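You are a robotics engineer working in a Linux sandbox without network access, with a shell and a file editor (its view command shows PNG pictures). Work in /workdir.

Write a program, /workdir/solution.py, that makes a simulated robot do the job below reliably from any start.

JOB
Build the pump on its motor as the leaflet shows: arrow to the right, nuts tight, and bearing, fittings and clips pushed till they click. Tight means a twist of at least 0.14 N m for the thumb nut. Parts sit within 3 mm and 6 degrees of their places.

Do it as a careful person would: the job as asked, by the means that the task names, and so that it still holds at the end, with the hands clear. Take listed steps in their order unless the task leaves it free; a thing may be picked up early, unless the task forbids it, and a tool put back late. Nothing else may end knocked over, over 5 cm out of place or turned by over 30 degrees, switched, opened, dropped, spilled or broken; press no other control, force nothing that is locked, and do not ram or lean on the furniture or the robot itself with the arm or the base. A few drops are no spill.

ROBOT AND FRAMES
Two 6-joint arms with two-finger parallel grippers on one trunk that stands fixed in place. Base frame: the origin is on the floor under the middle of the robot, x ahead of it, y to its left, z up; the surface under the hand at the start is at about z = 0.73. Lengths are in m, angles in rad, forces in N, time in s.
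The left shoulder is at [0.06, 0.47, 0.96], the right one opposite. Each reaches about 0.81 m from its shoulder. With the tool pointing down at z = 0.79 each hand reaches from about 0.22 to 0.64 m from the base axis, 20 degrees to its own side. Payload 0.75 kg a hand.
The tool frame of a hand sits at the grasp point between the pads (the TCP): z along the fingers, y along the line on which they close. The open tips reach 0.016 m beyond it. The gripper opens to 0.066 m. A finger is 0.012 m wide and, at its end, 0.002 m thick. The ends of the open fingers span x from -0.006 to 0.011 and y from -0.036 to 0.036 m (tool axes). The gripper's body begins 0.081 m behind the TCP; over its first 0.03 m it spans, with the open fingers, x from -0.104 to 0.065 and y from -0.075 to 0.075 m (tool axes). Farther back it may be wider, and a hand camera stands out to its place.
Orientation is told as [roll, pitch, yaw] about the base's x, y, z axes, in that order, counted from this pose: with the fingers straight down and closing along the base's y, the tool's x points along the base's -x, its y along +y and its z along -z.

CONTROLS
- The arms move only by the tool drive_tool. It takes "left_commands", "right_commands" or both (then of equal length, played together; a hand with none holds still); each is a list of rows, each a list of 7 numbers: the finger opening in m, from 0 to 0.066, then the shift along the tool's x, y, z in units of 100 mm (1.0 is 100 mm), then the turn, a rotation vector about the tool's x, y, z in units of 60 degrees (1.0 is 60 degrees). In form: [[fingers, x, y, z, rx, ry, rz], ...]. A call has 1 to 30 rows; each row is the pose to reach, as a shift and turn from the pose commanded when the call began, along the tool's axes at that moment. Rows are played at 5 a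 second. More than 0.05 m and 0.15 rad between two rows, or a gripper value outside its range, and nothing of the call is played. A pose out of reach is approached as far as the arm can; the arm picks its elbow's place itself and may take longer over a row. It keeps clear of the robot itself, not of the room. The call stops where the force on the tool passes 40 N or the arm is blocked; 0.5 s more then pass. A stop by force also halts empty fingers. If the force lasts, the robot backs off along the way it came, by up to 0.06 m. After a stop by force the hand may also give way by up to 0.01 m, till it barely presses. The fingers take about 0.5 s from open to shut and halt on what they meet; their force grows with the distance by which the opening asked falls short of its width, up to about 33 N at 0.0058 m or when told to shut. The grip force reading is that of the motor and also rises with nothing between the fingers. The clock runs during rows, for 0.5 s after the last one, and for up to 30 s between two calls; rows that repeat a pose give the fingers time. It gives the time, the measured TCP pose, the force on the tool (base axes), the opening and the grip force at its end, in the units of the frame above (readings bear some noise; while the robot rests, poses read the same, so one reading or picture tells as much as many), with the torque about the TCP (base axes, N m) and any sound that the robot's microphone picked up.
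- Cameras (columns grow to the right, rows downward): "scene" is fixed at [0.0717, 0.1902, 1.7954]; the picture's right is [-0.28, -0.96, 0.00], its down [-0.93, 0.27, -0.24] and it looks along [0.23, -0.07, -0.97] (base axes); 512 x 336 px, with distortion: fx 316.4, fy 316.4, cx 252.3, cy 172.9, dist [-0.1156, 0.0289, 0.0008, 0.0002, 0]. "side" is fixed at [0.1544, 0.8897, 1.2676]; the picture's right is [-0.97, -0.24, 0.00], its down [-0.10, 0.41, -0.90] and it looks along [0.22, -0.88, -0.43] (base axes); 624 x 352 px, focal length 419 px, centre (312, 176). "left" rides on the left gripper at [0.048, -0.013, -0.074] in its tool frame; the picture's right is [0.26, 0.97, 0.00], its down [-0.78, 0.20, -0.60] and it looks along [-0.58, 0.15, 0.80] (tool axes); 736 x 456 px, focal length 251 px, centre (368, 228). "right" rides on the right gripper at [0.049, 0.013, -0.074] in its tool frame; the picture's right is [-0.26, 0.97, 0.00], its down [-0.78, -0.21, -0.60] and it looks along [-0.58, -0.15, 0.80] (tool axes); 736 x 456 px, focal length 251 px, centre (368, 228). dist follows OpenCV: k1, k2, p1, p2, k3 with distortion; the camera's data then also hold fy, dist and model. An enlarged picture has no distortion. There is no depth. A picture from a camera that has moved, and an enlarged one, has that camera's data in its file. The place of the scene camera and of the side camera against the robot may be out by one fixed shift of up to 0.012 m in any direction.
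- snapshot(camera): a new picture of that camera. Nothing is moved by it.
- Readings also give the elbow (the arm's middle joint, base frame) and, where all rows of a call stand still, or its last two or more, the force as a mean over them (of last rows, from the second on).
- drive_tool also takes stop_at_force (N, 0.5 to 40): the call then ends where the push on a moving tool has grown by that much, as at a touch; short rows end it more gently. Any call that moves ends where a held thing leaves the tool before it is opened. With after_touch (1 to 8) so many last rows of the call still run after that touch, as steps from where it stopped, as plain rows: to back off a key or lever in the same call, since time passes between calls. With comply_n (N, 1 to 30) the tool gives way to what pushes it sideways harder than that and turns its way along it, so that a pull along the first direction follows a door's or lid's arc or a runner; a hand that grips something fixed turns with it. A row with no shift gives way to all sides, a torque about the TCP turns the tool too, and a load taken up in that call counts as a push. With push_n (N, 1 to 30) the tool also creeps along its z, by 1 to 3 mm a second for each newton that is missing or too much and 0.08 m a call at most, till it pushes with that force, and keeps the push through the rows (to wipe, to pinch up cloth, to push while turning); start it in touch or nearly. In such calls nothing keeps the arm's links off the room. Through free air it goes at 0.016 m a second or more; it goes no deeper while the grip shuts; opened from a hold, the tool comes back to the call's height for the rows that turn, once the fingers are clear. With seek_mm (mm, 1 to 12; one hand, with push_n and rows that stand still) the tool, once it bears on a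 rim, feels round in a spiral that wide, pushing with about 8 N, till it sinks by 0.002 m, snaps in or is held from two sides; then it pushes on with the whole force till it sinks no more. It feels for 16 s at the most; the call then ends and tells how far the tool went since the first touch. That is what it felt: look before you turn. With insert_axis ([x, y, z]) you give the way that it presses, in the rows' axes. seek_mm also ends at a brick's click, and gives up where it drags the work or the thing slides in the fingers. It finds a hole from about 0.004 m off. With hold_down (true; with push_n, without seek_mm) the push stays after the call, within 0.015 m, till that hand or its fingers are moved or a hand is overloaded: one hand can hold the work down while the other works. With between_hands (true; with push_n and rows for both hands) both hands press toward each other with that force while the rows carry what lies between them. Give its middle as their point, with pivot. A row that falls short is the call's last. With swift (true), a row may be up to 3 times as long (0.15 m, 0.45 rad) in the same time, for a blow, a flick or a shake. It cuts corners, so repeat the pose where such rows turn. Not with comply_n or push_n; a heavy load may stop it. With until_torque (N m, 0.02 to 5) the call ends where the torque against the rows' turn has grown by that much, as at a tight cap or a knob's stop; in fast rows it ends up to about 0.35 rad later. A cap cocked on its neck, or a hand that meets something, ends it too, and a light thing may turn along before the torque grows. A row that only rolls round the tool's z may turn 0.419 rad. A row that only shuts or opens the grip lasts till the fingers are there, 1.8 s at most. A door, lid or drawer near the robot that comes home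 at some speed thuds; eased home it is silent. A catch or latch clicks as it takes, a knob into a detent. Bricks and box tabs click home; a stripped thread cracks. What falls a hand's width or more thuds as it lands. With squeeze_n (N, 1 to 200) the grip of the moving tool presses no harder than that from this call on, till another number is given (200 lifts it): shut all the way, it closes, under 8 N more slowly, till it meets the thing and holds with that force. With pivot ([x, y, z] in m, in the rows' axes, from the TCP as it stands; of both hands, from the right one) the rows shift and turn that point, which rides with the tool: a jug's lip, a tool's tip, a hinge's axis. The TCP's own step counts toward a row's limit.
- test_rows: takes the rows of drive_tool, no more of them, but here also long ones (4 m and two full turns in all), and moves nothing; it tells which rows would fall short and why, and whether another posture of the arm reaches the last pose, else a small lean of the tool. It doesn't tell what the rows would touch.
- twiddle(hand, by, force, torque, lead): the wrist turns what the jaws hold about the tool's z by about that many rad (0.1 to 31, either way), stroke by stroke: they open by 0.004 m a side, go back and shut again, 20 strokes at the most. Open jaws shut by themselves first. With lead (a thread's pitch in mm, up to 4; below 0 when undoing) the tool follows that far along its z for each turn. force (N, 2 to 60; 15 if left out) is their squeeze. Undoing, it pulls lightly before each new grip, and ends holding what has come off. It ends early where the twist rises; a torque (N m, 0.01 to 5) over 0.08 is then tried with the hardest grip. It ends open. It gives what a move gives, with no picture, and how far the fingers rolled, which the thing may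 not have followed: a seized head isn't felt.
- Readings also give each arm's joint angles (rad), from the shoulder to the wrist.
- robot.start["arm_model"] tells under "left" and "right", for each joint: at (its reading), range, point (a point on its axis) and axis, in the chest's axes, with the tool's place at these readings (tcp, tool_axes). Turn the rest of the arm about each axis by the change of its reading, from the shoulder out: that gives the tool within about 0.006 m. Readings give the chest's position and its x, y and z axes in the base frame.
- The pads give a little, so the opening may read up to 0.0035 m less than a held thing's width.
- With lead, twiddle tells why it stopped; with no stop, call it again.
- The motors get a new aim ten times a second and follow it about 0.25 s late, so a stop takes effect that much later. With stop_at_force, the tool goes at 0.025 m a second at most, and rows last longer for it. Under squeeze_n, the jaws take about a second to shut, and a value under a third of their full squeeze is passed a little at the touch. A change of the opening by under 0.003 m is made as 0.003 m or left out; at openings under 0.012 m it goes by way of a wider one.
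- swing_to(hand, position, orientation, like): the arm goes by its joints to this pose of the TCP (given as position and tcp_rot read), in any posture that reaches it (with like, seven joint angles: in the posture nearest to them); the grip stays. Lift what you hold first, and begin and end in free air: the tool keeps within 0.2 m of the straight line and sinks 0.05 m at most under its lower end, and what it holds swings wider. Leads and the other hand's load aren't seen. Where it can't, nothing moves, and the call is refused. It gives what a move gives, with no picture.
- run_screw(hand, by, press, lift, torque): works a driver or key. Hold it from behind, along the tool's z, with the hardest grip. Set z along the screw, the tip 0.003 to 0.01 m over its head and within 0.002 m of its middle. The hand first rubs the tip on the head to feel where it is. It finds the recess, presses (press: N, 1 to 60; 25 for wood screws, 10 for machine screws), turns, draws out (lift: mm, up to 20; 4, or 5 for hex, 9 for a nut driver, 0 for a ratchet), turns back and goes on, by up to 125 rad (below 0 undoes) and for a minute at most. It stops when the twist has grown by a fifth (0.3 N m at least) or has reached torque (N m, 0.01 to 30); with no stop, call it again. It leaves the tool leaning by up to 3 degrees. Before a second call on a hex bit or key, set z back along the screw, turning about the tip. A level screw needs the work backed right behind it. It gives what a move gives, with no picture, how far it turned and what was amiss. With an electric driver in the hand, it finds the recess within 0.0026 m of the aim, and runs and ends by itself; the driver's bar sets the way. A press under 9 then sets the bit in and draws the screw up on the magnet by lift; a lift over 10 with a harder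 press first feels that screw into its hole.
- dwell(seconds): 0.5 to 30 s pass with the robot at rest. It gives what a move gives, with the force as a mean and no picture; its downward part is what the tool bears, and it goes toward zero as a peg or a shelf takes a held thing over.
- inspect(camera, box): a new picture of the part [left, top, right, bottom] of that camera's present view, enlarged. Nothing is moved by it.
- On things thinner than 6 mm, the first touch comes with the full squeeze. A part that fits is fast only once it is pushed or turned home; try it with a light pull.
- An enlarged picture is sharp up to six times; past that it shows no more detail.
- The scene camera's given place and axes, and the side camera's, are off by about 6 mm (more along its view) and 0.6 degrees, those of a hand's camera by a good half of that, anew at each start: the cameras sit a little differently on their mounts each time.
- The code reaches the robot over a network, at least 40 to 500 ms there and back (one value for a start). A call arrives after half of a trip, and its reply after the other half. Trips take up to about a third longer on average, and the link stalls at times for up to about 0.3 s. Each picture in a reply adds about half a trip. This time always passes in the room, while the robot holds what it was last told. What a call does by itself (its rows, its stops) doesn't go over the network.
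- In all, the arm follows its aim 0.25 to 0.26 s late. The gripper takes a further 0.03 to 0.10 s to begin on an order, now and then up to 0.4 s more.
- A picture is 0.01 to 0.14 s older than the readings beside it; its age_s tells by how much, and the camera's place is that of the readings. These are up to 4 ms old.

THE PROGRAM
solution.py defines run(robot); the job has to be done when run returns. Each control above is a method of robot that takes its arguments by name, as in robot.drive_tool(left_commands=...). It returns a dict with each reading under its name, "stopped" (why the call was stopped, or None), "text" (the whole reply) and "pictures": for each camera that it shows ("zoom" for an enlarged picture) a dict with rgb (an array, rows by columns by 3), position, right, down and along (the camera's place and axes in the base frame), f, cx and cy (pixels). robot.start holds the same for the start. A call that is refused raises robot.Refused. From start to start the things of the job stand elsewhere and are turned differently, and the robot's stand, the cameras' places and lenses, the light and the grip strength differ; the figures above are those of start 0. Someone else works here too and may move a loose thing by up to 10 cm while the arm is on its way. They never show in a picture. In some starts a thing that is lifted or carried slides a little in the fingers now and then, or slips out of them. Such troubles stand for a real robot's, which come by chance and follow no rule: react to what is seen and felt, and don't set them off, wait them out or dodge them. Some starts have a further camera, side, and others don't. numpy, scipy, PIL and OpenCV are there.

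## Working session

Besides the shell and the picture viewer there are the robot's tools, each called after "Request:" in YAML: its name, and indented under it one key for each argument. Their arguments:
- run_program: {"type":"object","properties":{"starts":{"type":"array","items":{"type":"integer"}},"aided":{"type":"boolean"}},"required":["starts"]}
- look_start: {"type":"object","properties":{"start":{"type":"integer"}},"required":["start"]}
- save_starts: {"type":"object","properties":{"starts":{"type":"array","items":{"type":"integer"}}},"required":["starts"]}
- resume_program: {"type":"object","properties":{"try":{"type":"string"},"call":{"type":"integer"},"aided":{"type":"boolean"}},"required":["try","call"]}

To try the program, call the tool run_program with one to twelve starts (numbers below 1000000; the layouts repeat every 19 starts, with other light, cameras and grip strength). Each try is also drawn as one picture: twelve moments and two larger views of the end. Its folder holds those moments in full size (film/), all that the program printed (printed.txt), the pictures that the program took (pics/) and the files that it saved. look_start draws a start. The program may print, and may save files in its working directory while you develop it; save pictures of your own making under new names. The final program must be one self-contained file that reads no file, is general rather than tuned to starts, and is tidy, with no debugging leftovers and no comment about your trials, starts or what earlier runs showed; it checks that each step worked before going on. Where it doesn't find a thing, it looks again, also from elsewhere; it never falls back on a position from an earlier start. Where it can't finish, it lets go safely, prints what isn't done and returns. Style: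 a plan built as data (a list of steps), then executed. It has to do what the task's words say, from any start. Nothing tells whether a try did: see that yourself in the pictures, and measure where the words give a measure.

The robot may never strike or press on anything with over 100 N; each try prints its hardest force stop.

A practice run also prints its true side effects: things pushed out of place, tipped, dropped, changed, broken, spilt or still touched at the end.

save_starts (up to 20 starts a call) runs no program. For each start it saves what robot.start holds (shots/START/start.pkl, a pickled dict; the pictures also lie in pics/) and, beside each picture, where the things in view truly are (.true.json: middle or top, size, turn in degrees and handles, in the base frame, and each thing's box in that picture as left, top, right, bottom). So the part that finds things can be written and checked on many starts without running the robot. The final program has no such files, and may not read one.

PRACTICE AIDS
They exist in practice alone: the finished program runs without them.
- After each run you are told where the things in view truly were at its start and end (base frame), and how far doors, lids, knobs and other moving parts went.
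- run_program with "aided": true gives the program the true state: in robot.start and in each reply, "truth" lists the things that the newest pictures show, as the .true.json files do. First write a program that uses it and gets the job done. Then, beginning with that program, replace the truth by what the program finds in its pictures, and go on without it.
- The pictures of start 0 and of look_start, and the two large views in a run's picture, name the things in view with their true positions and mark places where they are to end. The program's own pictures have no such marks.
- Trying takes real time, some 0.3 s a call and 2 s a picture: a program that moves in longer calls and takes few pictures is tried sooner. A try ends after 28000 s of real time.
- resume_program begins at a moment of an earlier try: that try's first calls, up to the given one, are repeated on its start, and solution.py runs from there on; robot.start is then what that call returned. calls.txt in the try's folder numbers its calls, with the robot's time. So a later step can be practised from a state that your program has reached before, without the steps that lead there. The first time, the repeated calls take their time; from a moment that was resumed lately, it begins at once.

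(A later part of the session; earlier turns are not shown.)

View /workdir/dev/m.png

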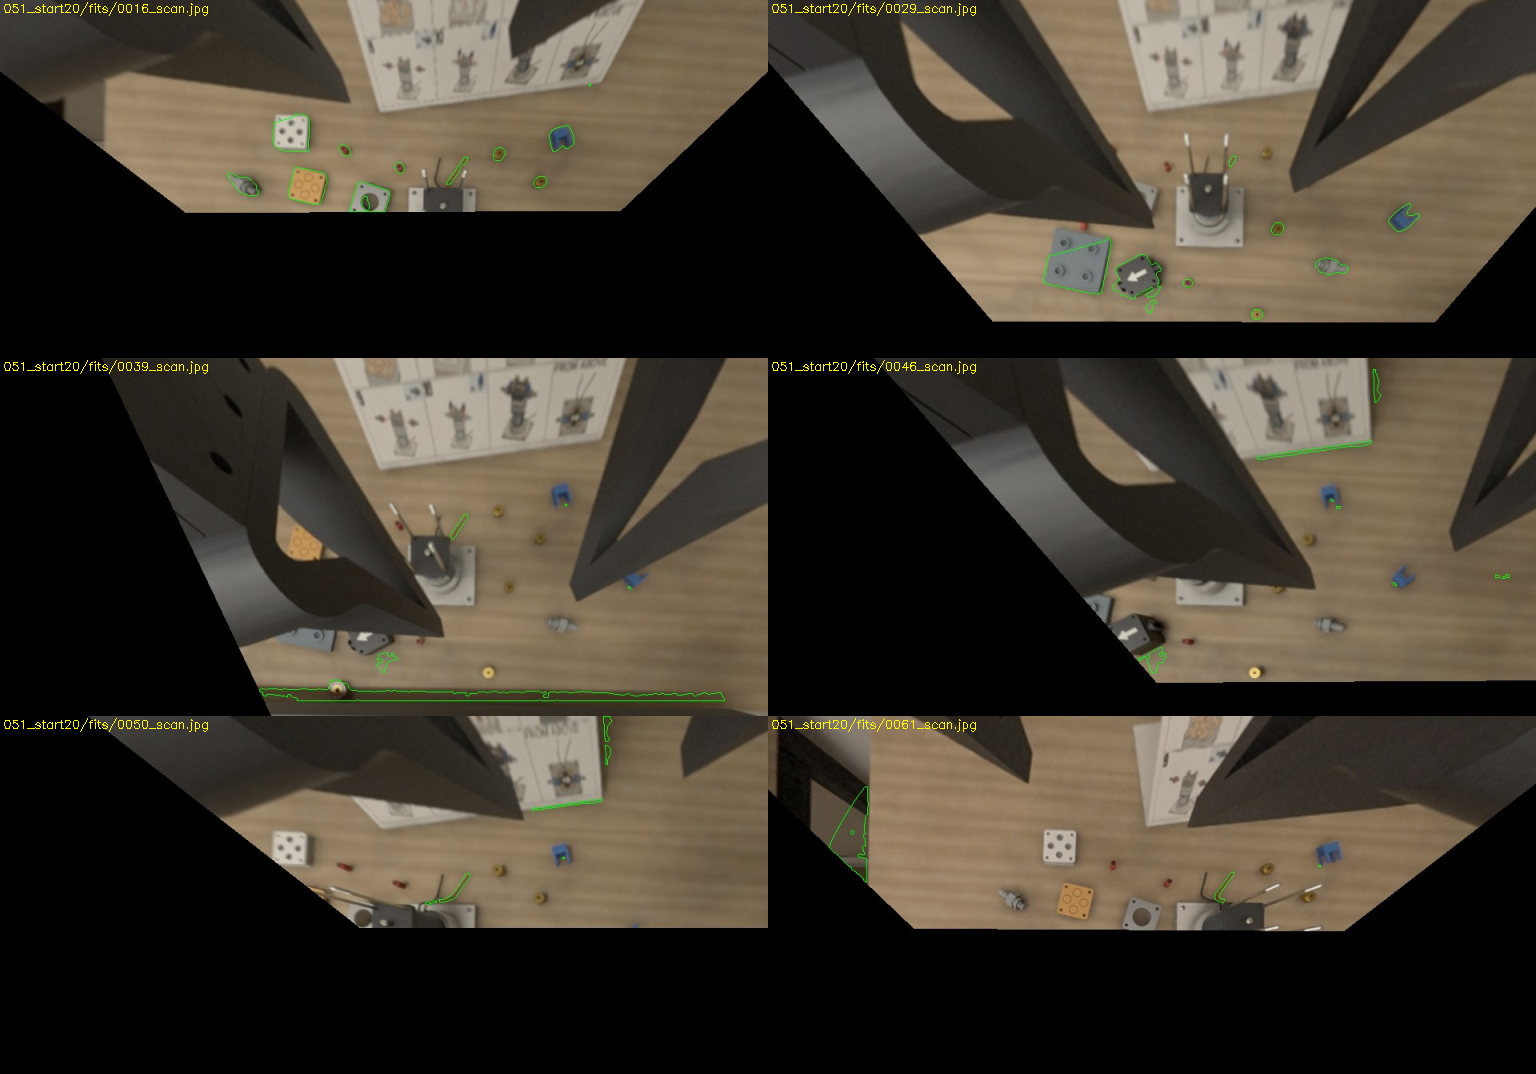

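```bash
cd /workdir; python3 - <<'E'
import cv2,numpy as np
g=lambda f:(255*(cv2.resize(cv2.imread(f),(620,384))/255.)**.6).astype(np.uint8)
cv2.imwrite('dev/m.png',np.hstack([g('runs/051_start20/pics/088_right.png'),g('runs/051_start20/pics/128_left.png')]))
E
```

```text
(no output)
```

View /workdir/dev/m.png

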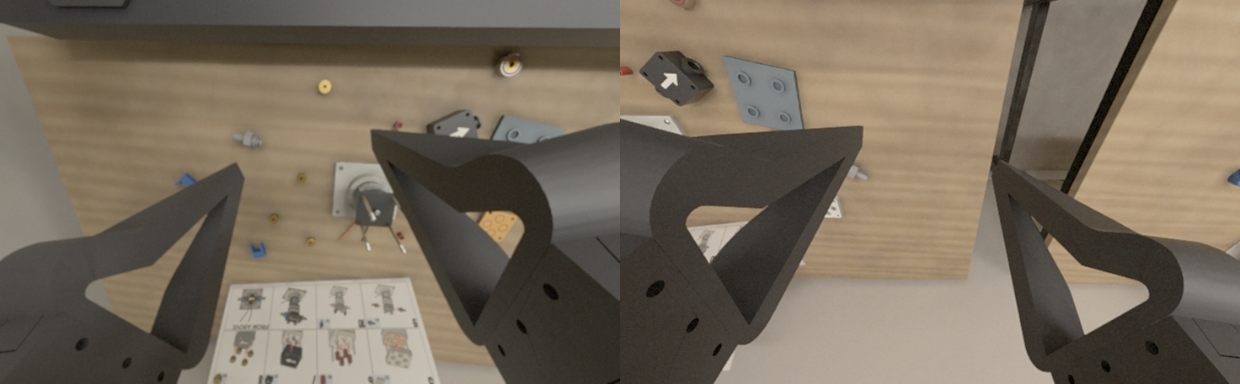

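```bash
cd /workdir; ls; ls src dev; wc -l src/*; cat src/a_head.py src/b_geom.py
```

```text
__pycache__
dev
pics
runs
shots
solution.py
src
start0
dev:
__pycache__
base0.py
build.sh
cal0.pkl
cal3.pkl
cart.pkl
ed.py
env.py
final.py
finger.pkl
hook.py
m.png
m2.png
mont.py
motors.pkl
o.sh
o1.txt
o2.txt
side.pkl
sum.sh
t1.py
t10.py
t11.py
t12.py
t13.py
t14.py
t15.py
t16.py
t17.py
t18.py
t19.py
t2.py
t20.py
t21.py
t22.py
t23.py
t24.py
t25.py
t26.py
t26b.py
t26c.py
t27.py
t28.py
t3.py
t30.py
t31.py
t32.py
t33.py
t34.py
t35.py
t36.py
t37.py
t38.py
t39.py
t4.py
t40.py
t41.py
t42.py
t43.py
t44.py
t45.py
t46.py
t47.py
t48.py
t49.py
t5.py
t50.py
t51.py
t52.py
t53.py
t54.py
t55.py
t56.py
t57.py
t58.py
t59.py
t6.py
t60.py
t61.py
t62.py
t63.py
t64.py
t7.py
t8.py
t9.py
x_a.py
x_f.py
x_full.py
x_pick.py
x_s.py
x_survey.py
x_t.py

src:
a_head.py
b_geom.py
c_shape.py
d_view.py
e_models.py
f_kin.py
f_parts.py
g_arm.py
h_sight.py
i_bench.py
j_route.py
k_work.py
l_join.py
m_screw.py
n_plan.py
    34 src/a_head.py
    92 src/b_geom.py
   154 src/c_shape.py
   192 src/d_view.py
   115 src/e_models.py
    64 src/f_kin.py
   151 src/f_parts.py
   262 src/g_arm.py
   144 src/h_sight.py
   254 src/i_bench.py
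   217 src/j_route.py
   236 src/k_work.py
   276 src/l_join.py
   114 src/m_screw.py
    40 src/n_plan.py
  2345 total
"""Builds the quad pump on its motor.

The arms' readings are too rough for the fits of the job, so every grasp and every joint is
steered by sight: edge models of the parts are fitted to the hand cameras' pictures.
"""
import contextlib
import itertools

import cv2
import numpy as np
from scipy.spatial import ConvexHull, cKDTree
from scipy.spatial.transform import Rotation

MM = 0.001
DEG = np.pi / 180
X, Y, Z = np.eye(3)
HANDS = ("left", "right")
TABLE = 0.73
MOTOR_FOOT = TABLE + 0.002


class Setback(Exception):
    """Something didn't go as meant; the step may be tried again."""

    weight = 1


class Impasse(Setback):
    """A setback that trying again will hardly mend."""

    weight = 3


TROUBLES = (Setback, ValueError, ArithmeticError, LookupError, RuntimeError, cv2.error)
# ---------------------------------------------------------------- frames


def unit(v):
    v = np.asarray(v, float)
    return v / np.maximum(np.linalg.norm(v, axis=-1, keepdims=True), 1e-12)


def norm(v):
    return float(np.linalg.norm(v))


def wrap(angle):
    return (angle + np.pi) % (2 * np.pi) - np.pi


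def rot(vector):
    return cv2.Rodrigues(np.asarray(vector, float))[0]


def rotvec(matrix):
    return Rotation.from_matrix(matrix[:3, :3]).as_rotvec()


def frame(rotation=None, origin=(0, 0, 0)):
    pose = np.eye(4)
    if rotation is not None:
        pose[:3, :3] = rotation[:3, :3]
    pose[:3, 3] = origin
    return pose


def shift(x=0.0, y=0.0, z=0.0):
    return frame(None, (x, y, z))


def turn(vector):
    return frame(rot(vector))


def inv(pose):
    return frame(pose[:3, :3].T, -pose[:3, :3].T @ pose[:3, 3])


def apply(pose, points):
    return np.asarray(points, float) @ pose[:3, :3].T + pose[:3, 3]


def moved(pose, step):
    """The pose shifted by step[:3] and turned about its origin by step[3:], in the outer axes."""
    step = np.concatenate([step, np.zeros(6 - len(step))])
    return frame(rot(step[3:]) @ pose[:3, :3], pose[:3, 3] + step[:3])


def gap(pose, start):
    """The step that moves start to pose."""
    return np.concatenate([pose[:3, 3] - start[:3, 3], rotvec(pose[:3, :3] @ start[:3, :3].T)])


def blend(start, end, share):
    return moved(start, share * gap(end, start))


def align(a, b):
    """The smallest turn that takes direction a to direction b."""
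    axis = np.cross(a, b)
    if norm(axis) < 1e-9 and np.dot(a, b) < 0:
        return rot(np.pi * unit(np.cross(a, X if abs(a[0]) < 0.9 * norm(a) else Y)))
    return rot(unit(axis) * np.arctan2(norm(axis), np.dot(a, b)))


def angle_between(a, b):
    return float(np.arctan2(norm(np.cross(a, b)), np.dot(a, b)))


def heading(v):
    return float(np.arctan2(v[1], v[0]))


def cross_matrix(v):
    return np.array([[0, -v[2], v[1]], [v[2], 0, -v[0]], [-v[1], v[0], 0]])


def spread(shifts, turns, axes=None, lever=None):
    """Covariance of a step, from deviations along the given axes; the turns act through a lever."""
    sigma = np.concatenate([np.broadcast_to(shifts, 3), np.broadcast_to(turns, 3)])
    root = np.diag(sigma)
    if axes is not None:
        root = np.kron(np.eye(2), axes[:3, :3]) @ root
    if lever is not None:
        root[:3] -= cross_matrix(lever) @ root[3:]
    return root @ root.T
```

```bash
cd /workdir; cat src/i_bench.py
```

```text
# ---------------------------------------------------------------- what is on the table

CELL = 0.0015
PALM_MARGIN = 0.005
SAME_POSE = np.repeat([0.012, 15 * DEG], 3)
GRID = np.stack(np.meshgrid(np.arange(0.15, 0.82, CELL), np.arange(-0.72, 0.72, CELL), [TABLE + 0.008],
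                            indexing="ij"), axis=-1)[:, :, 0]


class Tints:
    """A wide picture's brightness and tint, each against that of the wooden table."""

    def __init__(self, view, blockers):
        self.view, self.blockers = view, blockers
        logs = np.log(cv2.GaussianBlur(view.rgb.astype(np.float32), (0, 0), 0.8) + 6)
        self.image = logs @ np.array([[0, 1, 0], [1, -1, 0], [0, -1, 1]], np.float32).T
        pixels, depth = view.project(GRID[::8, ::8].reshape(-1, 3))
        table = sample(self.image, pixels[None])[0][view.holds(pixels) & (depth > 0.05)]
        table = table[table[:, 0] > np.quantile(table[:, 0], 0.9) - 0.9]
        warmth = table[:, 1] - table[:, 2]
        self.wood = np.median(table[warmth > np.quantile(warmth, 0.85) - 0.15], axis=0)
        self.image -= self.wood

    def at(self, points):
        """The tints at the points (rows by columns), how unlike wood they are, and which are in the picture."""
        pixels, depth = self.view.project(points)
        tints = sample(self.image, pixels)
        return tints, np.hypot(tints[..., 1] / 0.1, tints[..., 2] / 0.15), self.view.holds(pixels) & (depth > 0.05)

    def hidden(self, points, blockers=None, grown=0.003):
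        return (blockers or self.blockers).hides(points, self.view.pose[:3, 3], grown)


class Bench:
    """The loose things and the obstacles, as they were last seen."""

    def __init__(self, eyes):
        self.eyes, self.things, self.shunned, self.nearest = eyes, [], [], 0.35
        self.furnish(Shape())

    @contextlib.contextmanager
    def attempt(self, tool):
        """A pose of the tool at which something goes wrong is shunned from then on."""
        self.shunned.append(tool)
        yield
        self.shunned.pop()

    def furnish(self, leaflet):
        self.furniture = Shape().add(BASE_PLATE).add(leaflet)
        self.furniture_cloud = self.furniture.cloud(0.012)

    def fixed(self):
        return Shape().add(self.eyes.pump, self.eyes.errors.motor(), edges=False).add(self.furniture)

    def obstacles(self, without=None):
        """Points on the pump and on the loose things."""
        return np.vstack([apply(self.eyes.errors.motor(), self.eyes.pump_cloud),
                          *(apply(t.pose, t.kind.cloud) for t in self.things if t is not without)])

    def clearance(self, arm, tool, opening, obstacles, load=None):
        """How far the hand, its load and the forearm stay from everything, less a margin for bulky things."""
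        grip = fingers(opening)
        if load:
            grip.add(load.kind.shape, load.pose, edges=False)
        local, bulky = apply(inv(tool), obstacles), apply(inv(tool), self.furniture_cloud)
        local = np.vstack([local[np.abs(local + 0.1 * Z).max(axis=1) < 0.2], bulky[np.abs(bulky).max(axis=1) < 0.26]])
        tips, palm = apply(tool, grip.vertices()), apply(tool, PALM.vertices())
        wrist = apply(tool, arm.linkage.wrist_in_tool)
        along, offsets = unit(arm.linkage.shoulder - wrist), obstacles[::3] - wrist
        offsets -= np.maximum(offsets @ along, 0)[:, None] * along
        return min(grip.clearance(local[np.abs(local).max(axis=1) < 0.11]), PALM.clearance(local) - PALM_MARGIN,
                   tips[:, 2].min() - TABLE + 0.003, palm[:, 2].min() - TABLE - PALM_MARGIN,
                   self.furniture.clearance(np.vstack([tips, palm])) - PALM_MARGIN,
                   np.linalg.norm(offsets, axis=1).min() - 0.045)

    def ground(self, point):
        """The height of what a thing at that place rests on."""
        if np.all(np.abs(apply(inv(self.eyes.errors.motor()), point)[:2]) < (0.055, 0.062)):
            return MOTOR_FOOT + 0.008
        holders = [t for t in self.things if t.kind is HOLDER and norm((t.middle() - point)[:2]) > 0.015]
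        return TABLE + 0.0085 * any(np.abs(apply(inv(t.pose), point)[:2]).max() < 0.052 for t in holders)

    def resting(self, thing):
        """The thing's pose as it must lie on level ground; on the pump it may lie anyhow."""
        return thing.pose if thing.is_perched() else thing.kind.settled(thing.pose, self.ground(thing.middle()))

    def see(self, arm, thing, doubt=0.004):
        """Looks closely at a loose thing and corrects its pose."""
        kind = thing.kind
        view = arm.look(apply(thing.pose, kind.vertices), 0.004 + 2 * doubt)
        prior = self.resting(thing)
        blockers = self.eyes.blockers(arm).add(self.fixed())
        for height, tilt in ((0.0005, 0.3 * DEG), (0.005, 8 * DEG))[thing.is_perched():]:
            cov = spread((doubt, doubt, height), (tilt, tilt, 5 * DEG), lever=prior[:3, 3] - thing.middle())
            fit = self.eyes.sight(arm, view, kind.shape, prior, cov, blockers=blockers)
            if fit.good:
                reverse = kind.is_reversed(fit.pose, fit.traces[0].view, blockers)
                thing.pose = fit.seen @ kind.mark.reverse if reverse else fit.seen
                self.enter(thing)
                if reverse:
                    raise Setback(f"the {kind.name} lies the other way round")
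                return
        self.things = [other for other in self.things if other is not thing]
        raise Setback(f"the {kind.name} isn't where it was")

    def glance(self, arm):
        view = arm.look()
        return Tints(view.placed(arm.tool() @ view.pose), self.eyes.blockers(arm).add(self.fixed()))

    def find_leaflet(self, glances):
        """Places the leaflet where the pictures show paper inside its lower edges and none outside."""
        def rim(inset):
            half = LEAFLET_HALF - inset
            return np.array([y * Y + inset * LEAFLET_SLOPE for y in np.linspace(-half, half, 16)]
                            + [s * half * Y + d * LEAFLET_SLOPE for s in (-1, 1) for d in np.linspace(0.01, 0.12, 8)])
        centre, step = np.array([*self.eyes.errors.motor()[:2, 3] + (0.21, 0), 0]), np.array([0.012, 0.02, 4 * DEG])
        papers, signs = [], np.repeat([1, -1], 32)
        for glance in glances:
            rows, columns = np.mgrid[:glance.view.size[1]:2, :glance.view.size[0]:2]
            rays = glance.view.rays(np.column_stack([columns.ravel(), rows.ravel()]))
            hidden = glance.hidden(glance.view.pose[:3, 3] + 0.3 * unit(rays)).reshape(rows.shape)
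            tints = glance.image[::2, ::2]
            paper = np.clip(1.5 - np.linalg.norm(tints[..., 1:] - GREY, axis=2) / 0.12, -1, 1)
            papers.append((np.minimum(paper, np.clip(3 * tints[..., 0] + 1, -1, 1)) * ~hidden).astype(np.float32))
        for span, inset in ((9, 0.009), (5, 0.003)):
            points = np.vstack([rim(inset), rim(-inset)])
            places = centre + step * np.array(list(itertools.product(range(-span, span + 1), repeat=3)))
            poses = [frame(rot(yaw * Z), (x, y, TABLE)) for x, y, yaw in places]
            world, scores = np.array([apply(pose, points) for pose in poses]), 0
            for glance, paper in zip(glances, papers):
                pixels, depth = glance.view.project(world)
                scores += (sample(paper, pixels / 2) * (glance.view.holds(pixels) & (depth > 0.05))) @ signs
            centre, step = places[np.argmax(scores)], step / 4
        log("leaflet", centre * (1000, 1000, 57.3), scores.max())
        self.furnish(Shape().add(LEAFLET, poses[np.argmax(scores)]))

    def strike(self, glance):
        """Strikes out the things that are gone from a wide picture."""
        for thing in list(self.things):
            points = apply(thing.pose, thing.kind.cloud)[::3]
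            _, odd, shown = (values[0] for values in glance.at(points[None]))
            shown &= ~glance.hidden(points)
            if shown.mean() > 0.7 and (odd[shown] > 0.45).mean() < 0.3:
                log("gone", thing.kind.name, thing.middle() * 1000)
                self.things.remove(thing)

    def unexplained(self, arm, glance, region):
        """Where a wide picture shows something new: unlike wood, or on a grey plate unlike both wood and grey."""
        tints, odd, shown = glance.at(GRID)
        motor, grey = self.eyes.errors.motor(), HOLDER.tints[0]
        fixed = self.eyes.blockers(arm).add(self.eyes.tower, motor, edges=False)
        known, plates = Shape().add(self.furniture), Shape().add(MOTOR_PLATE, motor)
        for thing in self.things:
            if thing.sure:
                (plates if thing.kind is HOLDER else known).add(thing.kind.shape, thing.pose, edges=False)
        share = np.clip(tints[..., 1:] @ grey / (grey @ grey), 0, 1.2)
        vivid = np.linalg.norm(tints[..., 1:] - share[..., None] * grey, axis=2) > 0.2
        marked = shown & (odd > 0.62) & region
        for shape, grown, masked in ((fixed, 0.003, True), (known, 0.007, True), (plates, 0.006, ~vivid)):
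            asked = marked & masked
            marked[asked] = ~glance.hidden(GRID[asked], shape, grown)
        marked = cv2.morphologyEx(marked.astype(np.uint8), cv2.MORPH_CLOSE, np.ones((3, 3)))
        return cv2.morphologyEx(marked, cv2.MORPH_OPEN, np.ones((3, 3)))

    def scan(self, arm, around=None, radius=0.45):
        """Brings the list of things up to date from a wide picture. A patch that fits nothing may be two things."""
        glance = self.glance(arm)
        self.strike(glance)
        around = glance.view.pose[:3, 3] if around is None else around
        tints, odd, _ = glance.at(GRID)
        marked = self.unexplained(arm, glance, np.linalg.norm(GRID[..., :2] - around[:2], axis=2) < radius + 0.1)
        keep_scan(glance, marked)
        count, labels, stats, _ = cv2.connectedComponentsWithStats(marked)

        def explain(cells):
            place = GRID[cells].mean(axis=0)
            covered = any(norm((t.middle() - place)[:2]) < 0.6 * t.kind.radius for t in self.things
                          if t.sure and t.kind is not HOLDER)
            if covered or norm((place - around)[:2]) > radius:
                return True
            tint = np.average(tints[cells][:, 1:], axis=0, weights=np.minimum(odd[cells], 3) ** 2)
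            return self.identify(arm, glance.view, place, ConvexHull(GRID[cells][:, :2]).volume, tint)
        for k in np.argsort(-stats[:, 4]):
            area, blob = stats[k, 4] * CELL ** 2, labels == k
            if k and area > 60e-6 and stats[k, 2:4].max() * CELL < 0.17 and not explain(blob) and area > 400e-6:
                offsets = GRID - GRID[blob].mean(axis=0)
                half = offsets @ np.linalg.svd(offsets[blob], full_matrices=False)[2][0] > 0
                explain(blob & half)
                explain(blob & ~half)

    def identify(self, arm, wide, place, area, tint):
        """Fits the kinds of like tint and size to an enlarged picture of a patch, and lists the best if it is good."""
        def cover(kind, rest):
            pixels = wide.project(apply(shift(*place[:2], ground) @ rest, kind.vertices))[0]
            return ConvexHull(wide.on_plane(pixels, GRID[0, 0, 2])[:, :2]).volume
        ground = self.ground(place)
        place = wide.on_plane(wide.project(place)[0], place[2] + ground - TABLE)
        options = [(kind, rest, 0.96 ** rank) for kind in KINDS for rank, rest in enumerate(kind.rests)
                   if kind.resembles(tint) and 0.2 < area / cover(kind, rest) < 2.8]
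        log("patch", place * 1000, round(area * 1e6), tint, [k.name for k, *_ in options])
        if not options:
            return False
        view = arm.look(place[None], 2 * max(kind.radius for kind, *_ in options))
        view = view.placed(arm.tool() @ view.pose)
        blockers, fits = self.eyes.blockers(arm).add(self.fixed()), []
        for kind, rest, usual in options:
            guesses = [shift(*place[:2], ground) @ yaw @ rest for yaw in kind.yaws(rest)]
            cov = spread((0.015, 0.015, 0.004), (1.5 * DEG, 1.5 * DEG, 15 * DEG))
            fit = locate(kind.shape, [view], guesses, cov, 0.006 + 0.4 * kind.radius, blockers, reaches=(12, 6, 3))
            whole = Trace(kind.shape, fit.pose, view, border=-400)
            fit.kind, fit.merit = kind, usual * fit.merit * min(1, 0.25 + fit.count / max(len(whole.points), 1))
            fits.append(fit)
        best = max(fits, key=lambda fit: fit.merit)
        log("    ", [(f.kind.name, round(f.merit, 2)) for f in fits])
        note(best.kind.name.replace(" ", "_"), best)
        if best.merit < 0.48:
            return False
        kind = best.kind
        thing = Thing(kind, best.pose @ kind.mark.reverse if kind.is_reversed(best.pose, view, blockers) else best.pose)
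        thing.sure = best.merit > 0.62
        for other in self.things:
            if other.kind is kind and np.all(np.abs(gap(kind.twin(thing.pose, other.pose), other.pose)) < SAME_POSE):
                thing, other.sure = other, True
        self.enter(thing)
        return True

    def search_pump(self, arm, kind):
        """Lists a part of this kind that has come to lie on the pump or hangs on its studs, if there is one."""
        eyes = self.eyes
        deck = max([0.09, *(apply(p.pose, p.kind.vertices)[:, 2].max() for p in eyes.built.values() if p.kind.is_plate)])
        poses = [shift(z=STUD_TOP - 0.004 if kind.is_plate else deck) @ yaw @ rest
                 for rest in kind.rests for yaw in kind.yaws(rest)]
        if kind.is_plate:
            poses += [shift(z=z) @ turn(tilt) @ yaw for z in np.arange(deck, STUD_TOP, 0.012)
                      for tilt in tilts(12 * DEG)[:5] for yaw in spins(4)[:4 // kind.folds]]
        view = arm.look(apply(eyes.errors.motor(), [(0, 0, deck), (0, 0, STUD_TOP + 0.02)]), 0.05)
        eyes.see_pump(arm, view)
        view, blockers = view.placed(arm.tool() @ view.pose), eyes.blockers(arm).add(self.fixed())
        fit = locate(kind.shape, [view], list(eyes.errors.motor() @ poses), spread(0.015, 15 * DEG),
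                     0.012 if kind.is_plate else 0.035, blockers, tries=8)
        note("perch", fit)
        thing = Thing(kind, fit.pose @ kind.mark.reverse if kind.is_reversed(fit.pose, view, blockers) else fit.pose)
        if fit.merit > 0.52 and fit.count > 0.5 * len(Trace(kind.shape, fit.pose, view).points) and thing.is_perched():
            self.enter(thing)
            return True
        return False

    def enter(self, thing):
        """Lists a thing in place of whatever was thought to lie just there."""
        def overlaps(other):
            apart = norm((other.middle() - thing.middle())[:2])
            stacked = (other.kind is HOLDER) != (thing.kind is HOLDER)
            return other is thing or apart < 0.5 * (other.kind.radius + thing.kind.radius) and not stacked
        self.things = [other for other in self.things if not overlaps(other)] + [thing]
```

```bash
cd /workdir; cat src/j_route.py src/k_work.py
```

```text
# ---------------------------------------------------------------- choosing grasps and ways

RELAY_COST = 2.0
HEADROOM, RUNG = 0.015, 0.02
CARRY_LEVEL, LEVELS = TABLE + 0.04, (0.79, 0.85, 0.925, 1.0, 1.06)
RELAY_SPOTS = [(0.29, 0.0), (0.25, 0.1), (0.25, -0.1), (0.36, 0.28), (0.36, -0.28)]


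def penalty(value, good, bad):
    """Nothing from `good` on, one at `bad`, and endless beyond it."""
    share = np.maximum((good - value) / (good - bad), 0)
    return np.where(share <= 1, share ** 2, np.inf)


def discomfort(arm, tools):
    """How ill each tool pose suits the arm; endless where it can't take it."""
    angles, limits = arm.posture_for(tools), arm.linkage.limits
    room = (np.minimum(angles - limits[:, 0], limits[:, 1] - angles) * (1, 4, 4, 1, 1.5, 1)).min(axis=-1)
    return (2 * penalty(arm.linkage.slack(tools), 0.04, 0.005) + penalty(room, 0.45, 0.12)
            + penalty(angles[..., 4], 0.6, 0.25) + np.nan_to_num(0.2 * angles[..., 3] ** 2 + 0.02 * angles[..., 5] ** 2))


def cheapest(costs):
    return tuple(int(k) for k in np.unravel_index(costs.argmin(), costs.shape))


def raised(pose, height):
    return shift(z=height) @ pose


def within_reach(arm, tool):
    """The pose, drawn level toward the shoulder if the arm needs that."""
    for _ in range(60):
        if arm.linkage.slack(tool) > 0.015:
            break
        tool = moved(tool, unit((arm.linkage.shoulder - tool[:3, 3]) * (1, 1, 0)) * 0.01)
    return tool


class Place:
    """Placements of a part, each with its symmetric twins, and what every arm's grasps cost at them."""

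    def __init__(self, bench, arms, kind, poses, lift, play, things=None, grasps=None, final=False, daring=0.0):
        self.bench, self.arms, self.grasps, self.play, self.things = bench, arms, grasps or kind.grasps, play, things
        self.approach = [*(lift * k / 3 for k in (1, 2, 3)), *(lift + 0.025 * k * Z for k in (1, 2, 3, 4))]
        self.daring = daring
        self.poses, self.clouds = np.array(poses)[:, None] @ spins(kind.folds), {}
        self.tools = self.poses[None] @ np.array([inv(grasp.pose) for grasp in self.grasps])[:, None, None]
        usable = self.tools[..., 2, 2] < 0.05
        tools = self.tools[usable]
        widths = np.broadcast_to(np.array([g.width + play for g in self.grasps])[:, None, None], usable.shape)[usable]
        lowest = (tools[:, 2, 3] - TABLE + (tools[:, 2, :3] @ PALM.vertices().T).min(axis=1) - PALM_MARGIN,
                  tools[:, 2, 3] - TABLE + (tools[:, 2, :3] @ fingers(0).vertices().T).min(axis=1)
                  - widths / 2 * np.abs(tools[:, 2, 1]))
        lean = np.arctan2(-tools[:, 2, 0], -tools[:, 2, 2])
        cost = (penalty(lowest[0], 0.02, 0.002) + penalty(lowest[1], 0.003, 0.001) + (lean - 0.35) ** 2
                + tools[:, 2, 1] ** 2 + 15 * final * np.maximum(np.abs(lean) - 0.73, 0) ** 2)
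        for bad in bench.shunned:
            cost += 1.5 * ((np.linalg.norm(tools[:, :3, 3] - bad[:3, 3], axis=1) < 0.02)
                           & ((tools[:, :3, :3] * bad[:3, :3]).sum(axis=(1, 2)) > 2.8))
        usable[usable], tools, cost = np.isfinite(cost), tools[np.isfinite(cost)], cost[np.isfinite(cost)]
        self.cost = np.full((len(arms), *usable.shape), np.inf)
        for costs, arm in zip(self.cost, arms):
            costs[usable] = cost + np.maximum(discomfort(arm, tools), 0.5 * discomfort(arm, shift(*lift) @ tools))
        if final:
            self.cost += np.array([grasp.clumsy for grasp in self.grasps])[:, None, None]
        self.best, self.checked = self.cost.min(axis=3), set()

    def twin(self, stance):
        return int(self.cost[stance].argmin())

    def confirm(self, stance):
        """Adds the cost of nearby obstacles to the best twin of (arm, grasp, placement); true if that was known."""
        (a, g, m), s = stance, self.twin(stance)
        if (*stance, s) in self.checked:
            return True
        without = self.things[m] if self.things else None
        if without not in self.clouds:
            self.clouds[without] = self.bench.obstacles(without)
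        width, room = self.grasps[g].width, np.inf
        for offset, play in [(0 * Z, -0.002), *((offset, self.play) for offset in (0 * Z, *self.approach))]:
            if room > -self.daring:
                room = min(room, self.bench.clearance(self.arms[a], moved(self.tools[g, m, s], offset),
                                                      min(width + play, WIDEST), self.clouds[without]))
        self.cost[a, g, m, s] += (2 + 2000 * self.daring) * penalty(room, 0.005, 0.0003 - self.daring)
        self.best[stance] = self.cost[stance].min()
        self.checked.add((*stance, s))
        return False

    def describe(self, stance):
        """The stance's arm, grasp and pose of the part."""
        return self.arms[stance[0]], self.grasps[stance[1]], self.poses[stance[2], self.twin(stance)]

    def choice(self):
        """The cheapest stance of all, if there is one."""
        while np.isfinite(self.best.min()):
            stance = cheapest(self.best + np.array([grasp.cost for grasp in self.grasps])[:, None])
            if self.confirm(stance):
                return self.describe(stance)
        return None


class Leg:
    """One carry: which arm takes which thing by which grasp, and where it rests it if it can't go to its seat."""

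    def __init__(self, arm, grasp, pose, thing, rest=None, cost=0.0, daring=0.0):
        self.arm, self.grasp, self.pick, self.thing = arm, grasp, pose @ inv(grasp.pose), thing
        self.rest, self.cost, self.daring = rest, cost, daring


def first_leg(source, seat, relays=None):
    """The first carry of the cheapest way from the source to the seat, with up to two rests on the table."""
    grip = np.array([grasp.cost for grasp in source.grasps])[:, None]
    while True:
        onward = [seat.best + grip]
        for _ in range(2 if relays else 0):
            resting = (relays.best + onward[-1].min(axis=2, keepdims=True)).min(axis=(0, 1)) + RELAY_COST
            onward.append(relays.best + resting + grip)
        totals = [source.best + costs.min(axis=2, keepdims=True) for costs in onward]
        rests = int(np.argmin([total.min() for total in totals]))
        if not np.isfinite(totals[rests].min()):
            return None
        stances = [(source, cheapest(totals[rests]))]
        for left in range(rests, -1, -1):
            a, g, _ = stances[-1][1]
            m = int(onward[left][a, g].argmin())
            stances.append((relays if left else seat, (a, g, m)))
            if left:
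                stances.append((relays, (*cheapest(relays.best[..., m] + onward[left - 1].min(axis=2)), m)))
        if all([place.confirm(stance) for place, stance in stances]):
            (_, start), (_, end) = stances[:2]
            return Leg(*source.describe(start), source.things[start[2]], relays.describe(end)[2] if rests else None,
                       totals[rests].min())


def relay_poses(bench, kind):
    """Resting poses on free spots of the table, no nearer to its edge than things were found."""
    spots = GRID[54:300:7, 220:-220:7, :2].reshape(-1, 2)
    spots = spots[spots[:, 0] > bench.nearest + 0.02]
    room = cKDTree(bench.obstacles()[:, :2]).query(spots)[0] - kind.radius
    costs = [np.linalg.norm(spots - wanted, axis=1) + 0.2 * penalty(room, 0.05, 0.008) for wanted in RELAY_SPOTS]
    return [shift(*spots[cost.argmin()], TABLE) @ yaw @ rest
            for cost in costs for rest in kind.rests for yaw in kind.yaws(rest)]


class Way:
    """Finds a hand's way to a pose: straight up, across over whatever lies between, and straight down."""

    def __init__(self, bench, arm):
        self.bench, self.arm, self.obstacles = bench, arm, bench.obstacles()
        hand = fingers(arm.opening).add(PALM)
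        self.hand = (hand.add(arm.held.kind.shape, arm.held.pose) if arm.held else hand).vertices()

    def probe(self, posture):
        arm, tool = self.arm, self.arm.tool_at(posture)
        return posture, apply(tool, self.hand), self.bench.clearance(arm, tool, arm.opening, self.obstacles, arm.held)

    def room(self, postures):
        def between(a, b):
            stride, least = np.linalg.norm(a[1] - b[1], axis=1).max(), min(a[2], b[2])
            if stride < 0.008 or least < 0 or a[2] + b[2] - stride > 2 * HEADROOM:
                return least
            middle = self.probe((a[0] + b[0]) / 2)
            return min(between(a, middle), between(middle, b))
        probes = [self.probe(posture) for posture in postures]
        return min(between(a, b) for a, b in zip(probes, probes[1:]))

    def lowest(self, tool):
        return apply(tool, self.hand)[:, 2].min()

    def climbs(self, goal):
        """The postures from either end up to the lowest level at which the way across is free."""
        arm, ways = self.arm, []
        tools, ends = (arm.tool(), goal), [arm.posture(), arm.posture_for(goal)]
        if np.isnan(ends).any():
            raise Setback("out of reach")
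        tightest = np.clip([self.probe(end)[2] for end in ends], (-1, 0), HEADROOM)
        least = max(self.lowest(tool) for tool in tools) if arm.held else 0
        for level in (least, *(level for level in LEVELS if level > least)):
            rises = [level - self.lowest(tool) for tool in tools]
            tops = [within_reach(arm, raised(tool, rise)) if rise > 0 else tool for tool, rise in zip(tools, rises)]
            try:
                up, down = ([end, *arm.line(tool, top, RUNG)] for end, tool, top in zip(ends, tools, tops))
            except Setback:
                continue
            spare = [self.room(part) - min(room, 0.5 * room) + 0.001 for part, room in zip((up, down), tightest)]
            ways.append((min(*spare, 0.5 * (self.room([up[-1], down[-1]]) - HEADROOM)), up, down))
            if ways[-1][0] >= 0:
                break
        spare, up, down = max(ways, key=lambda way: way[0], default=(-1, None, None))
        if spare < -0.005:
            raise Setback(f"no free way for the {arm.side} arm")
        return up, down

    def low(self, up, down):
        """The way across in short steps, sunk as near to the table as the things on it allow."""
        def depth(shaft):
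            return len(list(itertools.takewhile(
                lambda posture: np.isfinite(posture).all() and self.probe(posture)[2] > HEADROOM, shaft[1:])))
        arm, level = self.arm, self.lowest(self.arm.tool_at(up[-1]))
        stride = np.linalg.norm(self.probe(up[-1])[1] - self.probe(down[-1])[1], axis=1).max()
        shafts = [[top, *(arm.posture_for(raised(arm.tool_at(top), rung - self.lowest(arm.tool_at(top))))
                          for rung in np.arange(level - RUNG, CARRY_LEVEL - RUNG / 2, -RUNG))]
                  for top in np.linspace(up[-1], down[-1], int(1.2 * stride / RUNG) + 2)[1:-1]]
        shafts = [up[::-1], *shafts, down[::-1]]
        depths = [depth(shaft) for shaft in shafts]
        rungs = [len(up) - 1, *(min(depths[max(k - 1, 0):k + 3]) for k in range(len(shafts) - 1)), len(down) - 1]
        return [shaft[k] for shaft, a, b in zip(shafts, rungs, rungs[1:])
                for k in np.linspace(a, b, abs(b - a) + 1).round().astype(int)]


def travel(bench, arm, goal):
    """Takes the hand to the pose; with a load it goes slowly and low, so that what slips doesn't fall far."""
    way = Way(bench, arm)
    up, down = way.climbs(goal)
    if arm.follow(way.low(up, down) if arm.held else [*up[1:], up[-1], down[-1], *down[::-1]]):
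        raise Setback(f"the {arm.side} arm was stopped on its way")
# ---------------------------------------------------------------- looking round, picking up and putting down

PICK_PLAY, RELEASE_PLAY = 0.010, 0.005
HOVER, DARING = 0.06, 0.005
MOTOR_LOOKS = [(0, 0.45, 0.3), (0.6, 0.4, 0.24), (-0.6, 0.4, 0.24), (0, 0.75, 0.23), (1.2, 0.2, 0.24), (0, 0.45, 0.22)]
TABLE_LOOKS = [(0.42, 0.1, 0.3), (0.3, 0.12, 0), (0.3, 0.2, -0.3), (0.3, 0.42, 0), (0.42, 0.42, 0.3)]


class Workshop:
    """The two arms, their eyes and the table, with the moves that all steps share."""

    def __init__(self, robot):
        self.robot, self.errors = robot, Errors()
        self.arms = [Arm(robot, side, self.errors) for side in HANDS]
        self.eyes = Eyes(self.errors)
        self.bench = Bench(self.eyes)
        self.chance = np.random.default_rng(0)

    def parked(self, arm):
        return norm(arm.tool()[:3, 3] - PARKED[arm.side]) < 0.04

    def park(self, arm):
        if not self.parked(arm):
            travel(self.bench, arm, frame(FINGERS_DOWN, PARKED[arm.side]))

    def go(self, arm, tool):
        self.park(self.arms[arm is self.arms[0]])
        travel(self.bench, arm, within_reach(arm, tool))

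    def look_at(self, arm, point, yaw=0.0, lean=0.45, distance=0.22):
        """Brings the hand's camera to bear on the point, turned by `yaw` from the way the shoulder sees it."""
        axes = leaning(heading(point - arm.linkage.shoulder) + yaw * arm.outward, lean)
        ray = axes @ arm.camera[:3, :3] @ unit([0, -0.42, 1])
        self.go(arm, frame(axes, point - ray * distance - axes @ arm.camera[:3, 3]))

    def calibrate(self):
        """Finds the fingers, the motor and the leaflet, and with them the errors of both arms."""
        for arm in self.arms:
            self.park(arm)
            self.eyes.find_fingers(arm)
            arm.grip(WIDEST)
        for arm, y in itertools.product(self.arms, (0.05, 0.16, -0.04)):
            self.go(arm, frame(FINGERS_DOWN, (0.37, y * arm.outward, 1.06)))
            found = self.eyes.spot_motor(arm)
            if found is not None:
                break
        else:
            raise Setback("the motor can't be found")
        self.errors.motor_guess = shift(*found[:2, 3], MOTOR_FOOT)
        glances = []
        for arm in self.arms:
            good = 0
            for look in MOTOR_LOOKS * 2:
                if good < len(MOTOR_LOOKS):
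                    self.look_at(arm, apply(self.errors.motor(), 0.08 * Z), *look)
                    good += self.eyes.see_pump(arm, rough=good < 2).good
            if good < 3:
                raise Setback(f"the {arm.side} camera can't make out the motor")
            for y in (-0.05, 0.15):
                self.go(arm, frame(leaning(-0.26 * arm.outward, 0.7), (0.44, found[1, 3] + y * arm.outward, 1.04)))
                glances.append(self.bench.glance(arm))
        self.bench.find_leaflet(glances)

    def survey(self, wanted=None):
        """Looks over the table, from other places each time, or just till it finds a thing of the wanted kind."""
        for arm in sorted(self.arms, key=lambda arm: abs(arm.tool()[1, 3])):
            for x, y, lean in TABLE_LOOKS:
                stray = self.chance.uniform(-1, 1, 3) * (0.06, 0.1, 0.5) * (wanted is not None)
                self.go(arm, frame(leaning(stray[2] - 0.26 * arm.outward, lean),
                                   (x + stray[0], y * arm.outward + stray[1], 1.04)))
                self.bench.scan(arm)
                if any(thing.kind is wanted for thing in self.bench.things):
                    return
        if wanted is None:
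            self.bench.nearest = min([self.bench.nearest, *(thing.middle()[0] for thing in self.bench.things)])

    def search_pump(self, kind):
        """Looks with either hand for a part that has come to lie on the pump."""
        for arm in sorted(self.arms, key=self.parked):
            self.look_at(arm, apply(self.errors.motor(), 0.15 * Z), self.chance.uniform(-0.5, 0.5), 0.2, 0.2)
            if self.bench.search_pump(arm, kind):
                return True
        return False

    def choose(self, kind, seats, lift):
        """The next carry for a part of this kind on its way to one of the seats."""
        if not any(thing.kind is kind for thing in self.bench.things) and not self.search_pump(kind):
            self.survey(kind)
        things = [thing for thing in self.bench.things if thing.kind is kind]
        things = [thing for thing in things if thing.is_perched()] or things
        if not things:
            for thing in self.bench.things:
                thing.sure = False
            raise Impasse(f"no {kind.name} can be found")
        poses = [self.bench.resting(thing) for thing in things]
        source = Place(self.bench, self.arms, kind, poses, HOVER * Z, PICK_PLAY, things)
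        seat = Place(self.bench, self.arms, kind, seats, lift, RELEASE_PLAY, final=True)
        leg = first_leg(source, seat)
        if leg is None or leg.cost > RELAY_COST:
            relays = Place(self.bench, self.arms, kind, relay_poses(self.bench, kind), HOVER * Z, PICK_PLAY)
            leg = first_leg(source, seat, relays)
        leg = leg or self.makeshift(things[0], poses[0])
        log("LEG", kind.name, leg.arm.side, round(leg.grasp.lean / DEG), leg.rest is None or leg.rest[:3, 2:].T,
            round(leg.cost, 2), leg.thing.middle() * 1000, leg.daring)
        return leg

    def makeshift(self, thing, pose):
        """A way to get an ill-placed thing out at all, though the hand may brush what is beside it."""
        choice = Place(self.bench, self.arms, thing.kind, [pose], HOVER * Z, PICK_PLAY, [thing],
                       thing.kind.makeshifts, daring=DARING).choice()
        if choice is None:
            self.bench.things.remove(thing)
            raise Impasse(f"there is no way to take the {thing.kind.name}")
        return Leg(*choice, thing, daring=DARING)

    def reach_round(self, leg):
        """Brings the open fingers round the thing; gives how far it is off their middle."""
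        arm, thing, kind = leg.arm, leg.thing, leg.thing.kind
        hold = inv(self.bench.resting(thing)) @ leg.pick
        self.go(arm, raised(leg.pick, HOVER))
        arm.grip(leg.grasp.width + PICK_PLAY)
        self.bench.scan(arm, around=thing.middle(), radius=0.15)
        if thing not in self.bench.things:
            raise Setback(f"the {kind.name} has been moved")
        self.bench.see(arm, thing)
        if self.bench.clearance(arm, thing.pose @ hold, arm.opening, self.bench.obstacles(thing)) < -0.002 - leg.daring:
            raise Setback(f"something is in the way of the {kind.name}")
        for height in (0.025, 0, 0, 0):
            if arm.glide(raised(thing.pose @ hold, height)):
                raise Setback(f"the hand was stopped on its way to the {kind.name}")
            self.bench.see(arm, thing, 0.002)
            miss = apply(inv(arm.tool()) @ thing.pose @ hold, TIP) - TIP
            log("   miss", miss * 1000)
            if np.all(np.abs(miss) < (0.0015, 0.002, 0.0012)) or not height and norm(miss) > 0.012:
                break
        if np.any(np.abs(miss) > 0.004):
            raise Setback(f"the fingers don't get round the {kind.name}")
        return miss[1] + leg.grasp.tip[1]

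    def pick(self, leg):
        arm, thing, kind = leg.arm, leg.thing, leg.thing.kind
        with self.bench.attempt(leg.pick):
            aside = self.reach_round(leg)
        pose = kind.twin(inv(arm.tool()) @ thing.pose, leg.grasp.pose)
        gentle = leg.grasp.width - kind.squash if kind.squash else 0
        arm.grip(gentle - 0.008 * thing.is_perched())
        log("   grip", arm.opening, arm.reply[arm.side + "_finger_force"])
        self.bench.things.remove(thing)
        arm.carry(Thing(kind, shift(y=-aside) @ pose, leg.grasp.width))
        arm.glide(raised(arm.tool(), max(MOTOR_FOOT + STUD_TOP + 0.03 - thing.middle()[2], 0.04)
                         if thing.is_perched() else 0.04))
        if thing.is_perched():
            arm.grip(gentle)
        if not self.eyes.see_load(arm):
            raise Setback(f"the {kind.name} can't be made out in the fingers")
        log("   held", gap(arm.held.pose, pose) * KK, gap(arm.held.pose, leg.grasp.pose) * KK)

    def let_go(self, arm, play=RELEASE_PLAY):
        arm.grip(arm.held.width + play)
        held = arm.held
        arm.carry(None)
        return Thing(held.kind, arm.tool() @ held.pose)

    def put_down(self, arm, pose):
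        self.go(arm, raised(pose @ inv(arm.held.pose), 0.03))
        self.eyes.see_load(arm)
        arm.glide(raised(pose @ inv(arm.held.pose), -0.0005), 0.005, free=False)
        self.bench.enter(self.let_go(arm, PICK_PLAY))
        arm.glide(raised(arm.tool(), HOVER))

    def holder(self):
        return next((arm for arm in self.arms if arm.held), None)

    def stance(self, arm, poses, lift, play):
        """The best of the poses for the held part, turned as suits the hand; None if none will do."""
        choice = Place(self.bench, [arm], arm.held.kind, poses, lift, play, grasps=[arm.held],
                       daring=0.0018).choice()
        return None if choice is None else choice[2]

    def set_aside(self, arm):
        """Puts the held part on a free spot; from a little above it, if the fingers stand out below the part."""
        for height in (0, 0.005, 0.012, 0.025):
            pose = self.stance(arm, raised(relay_poses(self.bench, arm.held.kind), height), HOVER * Z, PICK_PLAY)
            if pose is not None:
                return self.put_down(arm, pose)
        raise Setback(f"the {arm.held.kind.name} can't be put down")

    def fetch(self, kind, seats, lift):
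        """Gets a part into a hand in a grasp that suits a seat on the motor; gives that hand and that seat."""
        for _ in range(5):
            if not self.holder():
                leg = self.choose(kind, self.errors.motor() @ seats, lift)
                self.pick(leg)
                if leg.rest is not None:
                    self.put_down(leg.arm, leg.rest)
                    continue
            arm = self.holder()
            pose = self.stance(arm, self.errors.motor() @ seats, lift, RELEASE_PLAY)
            if pose is not None:
                return arm, inv(self.errors.motor()) @ pose
            self.set_aside(arm)
        raise Setback(f"the {kind.name} doesn't come to hand the right way")

    def regain(self):
        """After a setback: takes any push off the hands, and looks below one that has lost its part. What can't
        be made out in the fingers is put down."""
        for arm in self.arms:
            arm.ease()
            if arm.has_lost():
                lost = self.let_go(arm)
                self.look_at(arm, np.append(lost.middle()[:2], TABLE), lean=0.1, distance=0.33)
                self.bench.scan(arm)
                if norm((lost.middle() - self.errors.motor()[:3, 3])[:2]) < 0.07:
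                    self.search_pump(lost.kind)
            elif arm.held and arm.held.unseen > 1:
                self.set_aside(arm)

    def persist(self, action, remedy=None, patience=10):
        """Repeats the action till it goes through."""
        last = None
        while patience > 0:
            try:
                if last:
                    (remedy or self.regain)()
                return action()
            except (*TROUBLES, self.robot.Refused) as trouble:
                last, patience = trouble, patience - getattr(trouble, "weight", 1)
                setback(self, trouble)
        raise Setback(str(last))

    def stand_down(self):
        """Puts down what a hand still holds and takes both hands out of the way."""
        if self.holder():
            self.set_aside(self.holder())
        for arm in self.arms:
            self.park(arm)
```

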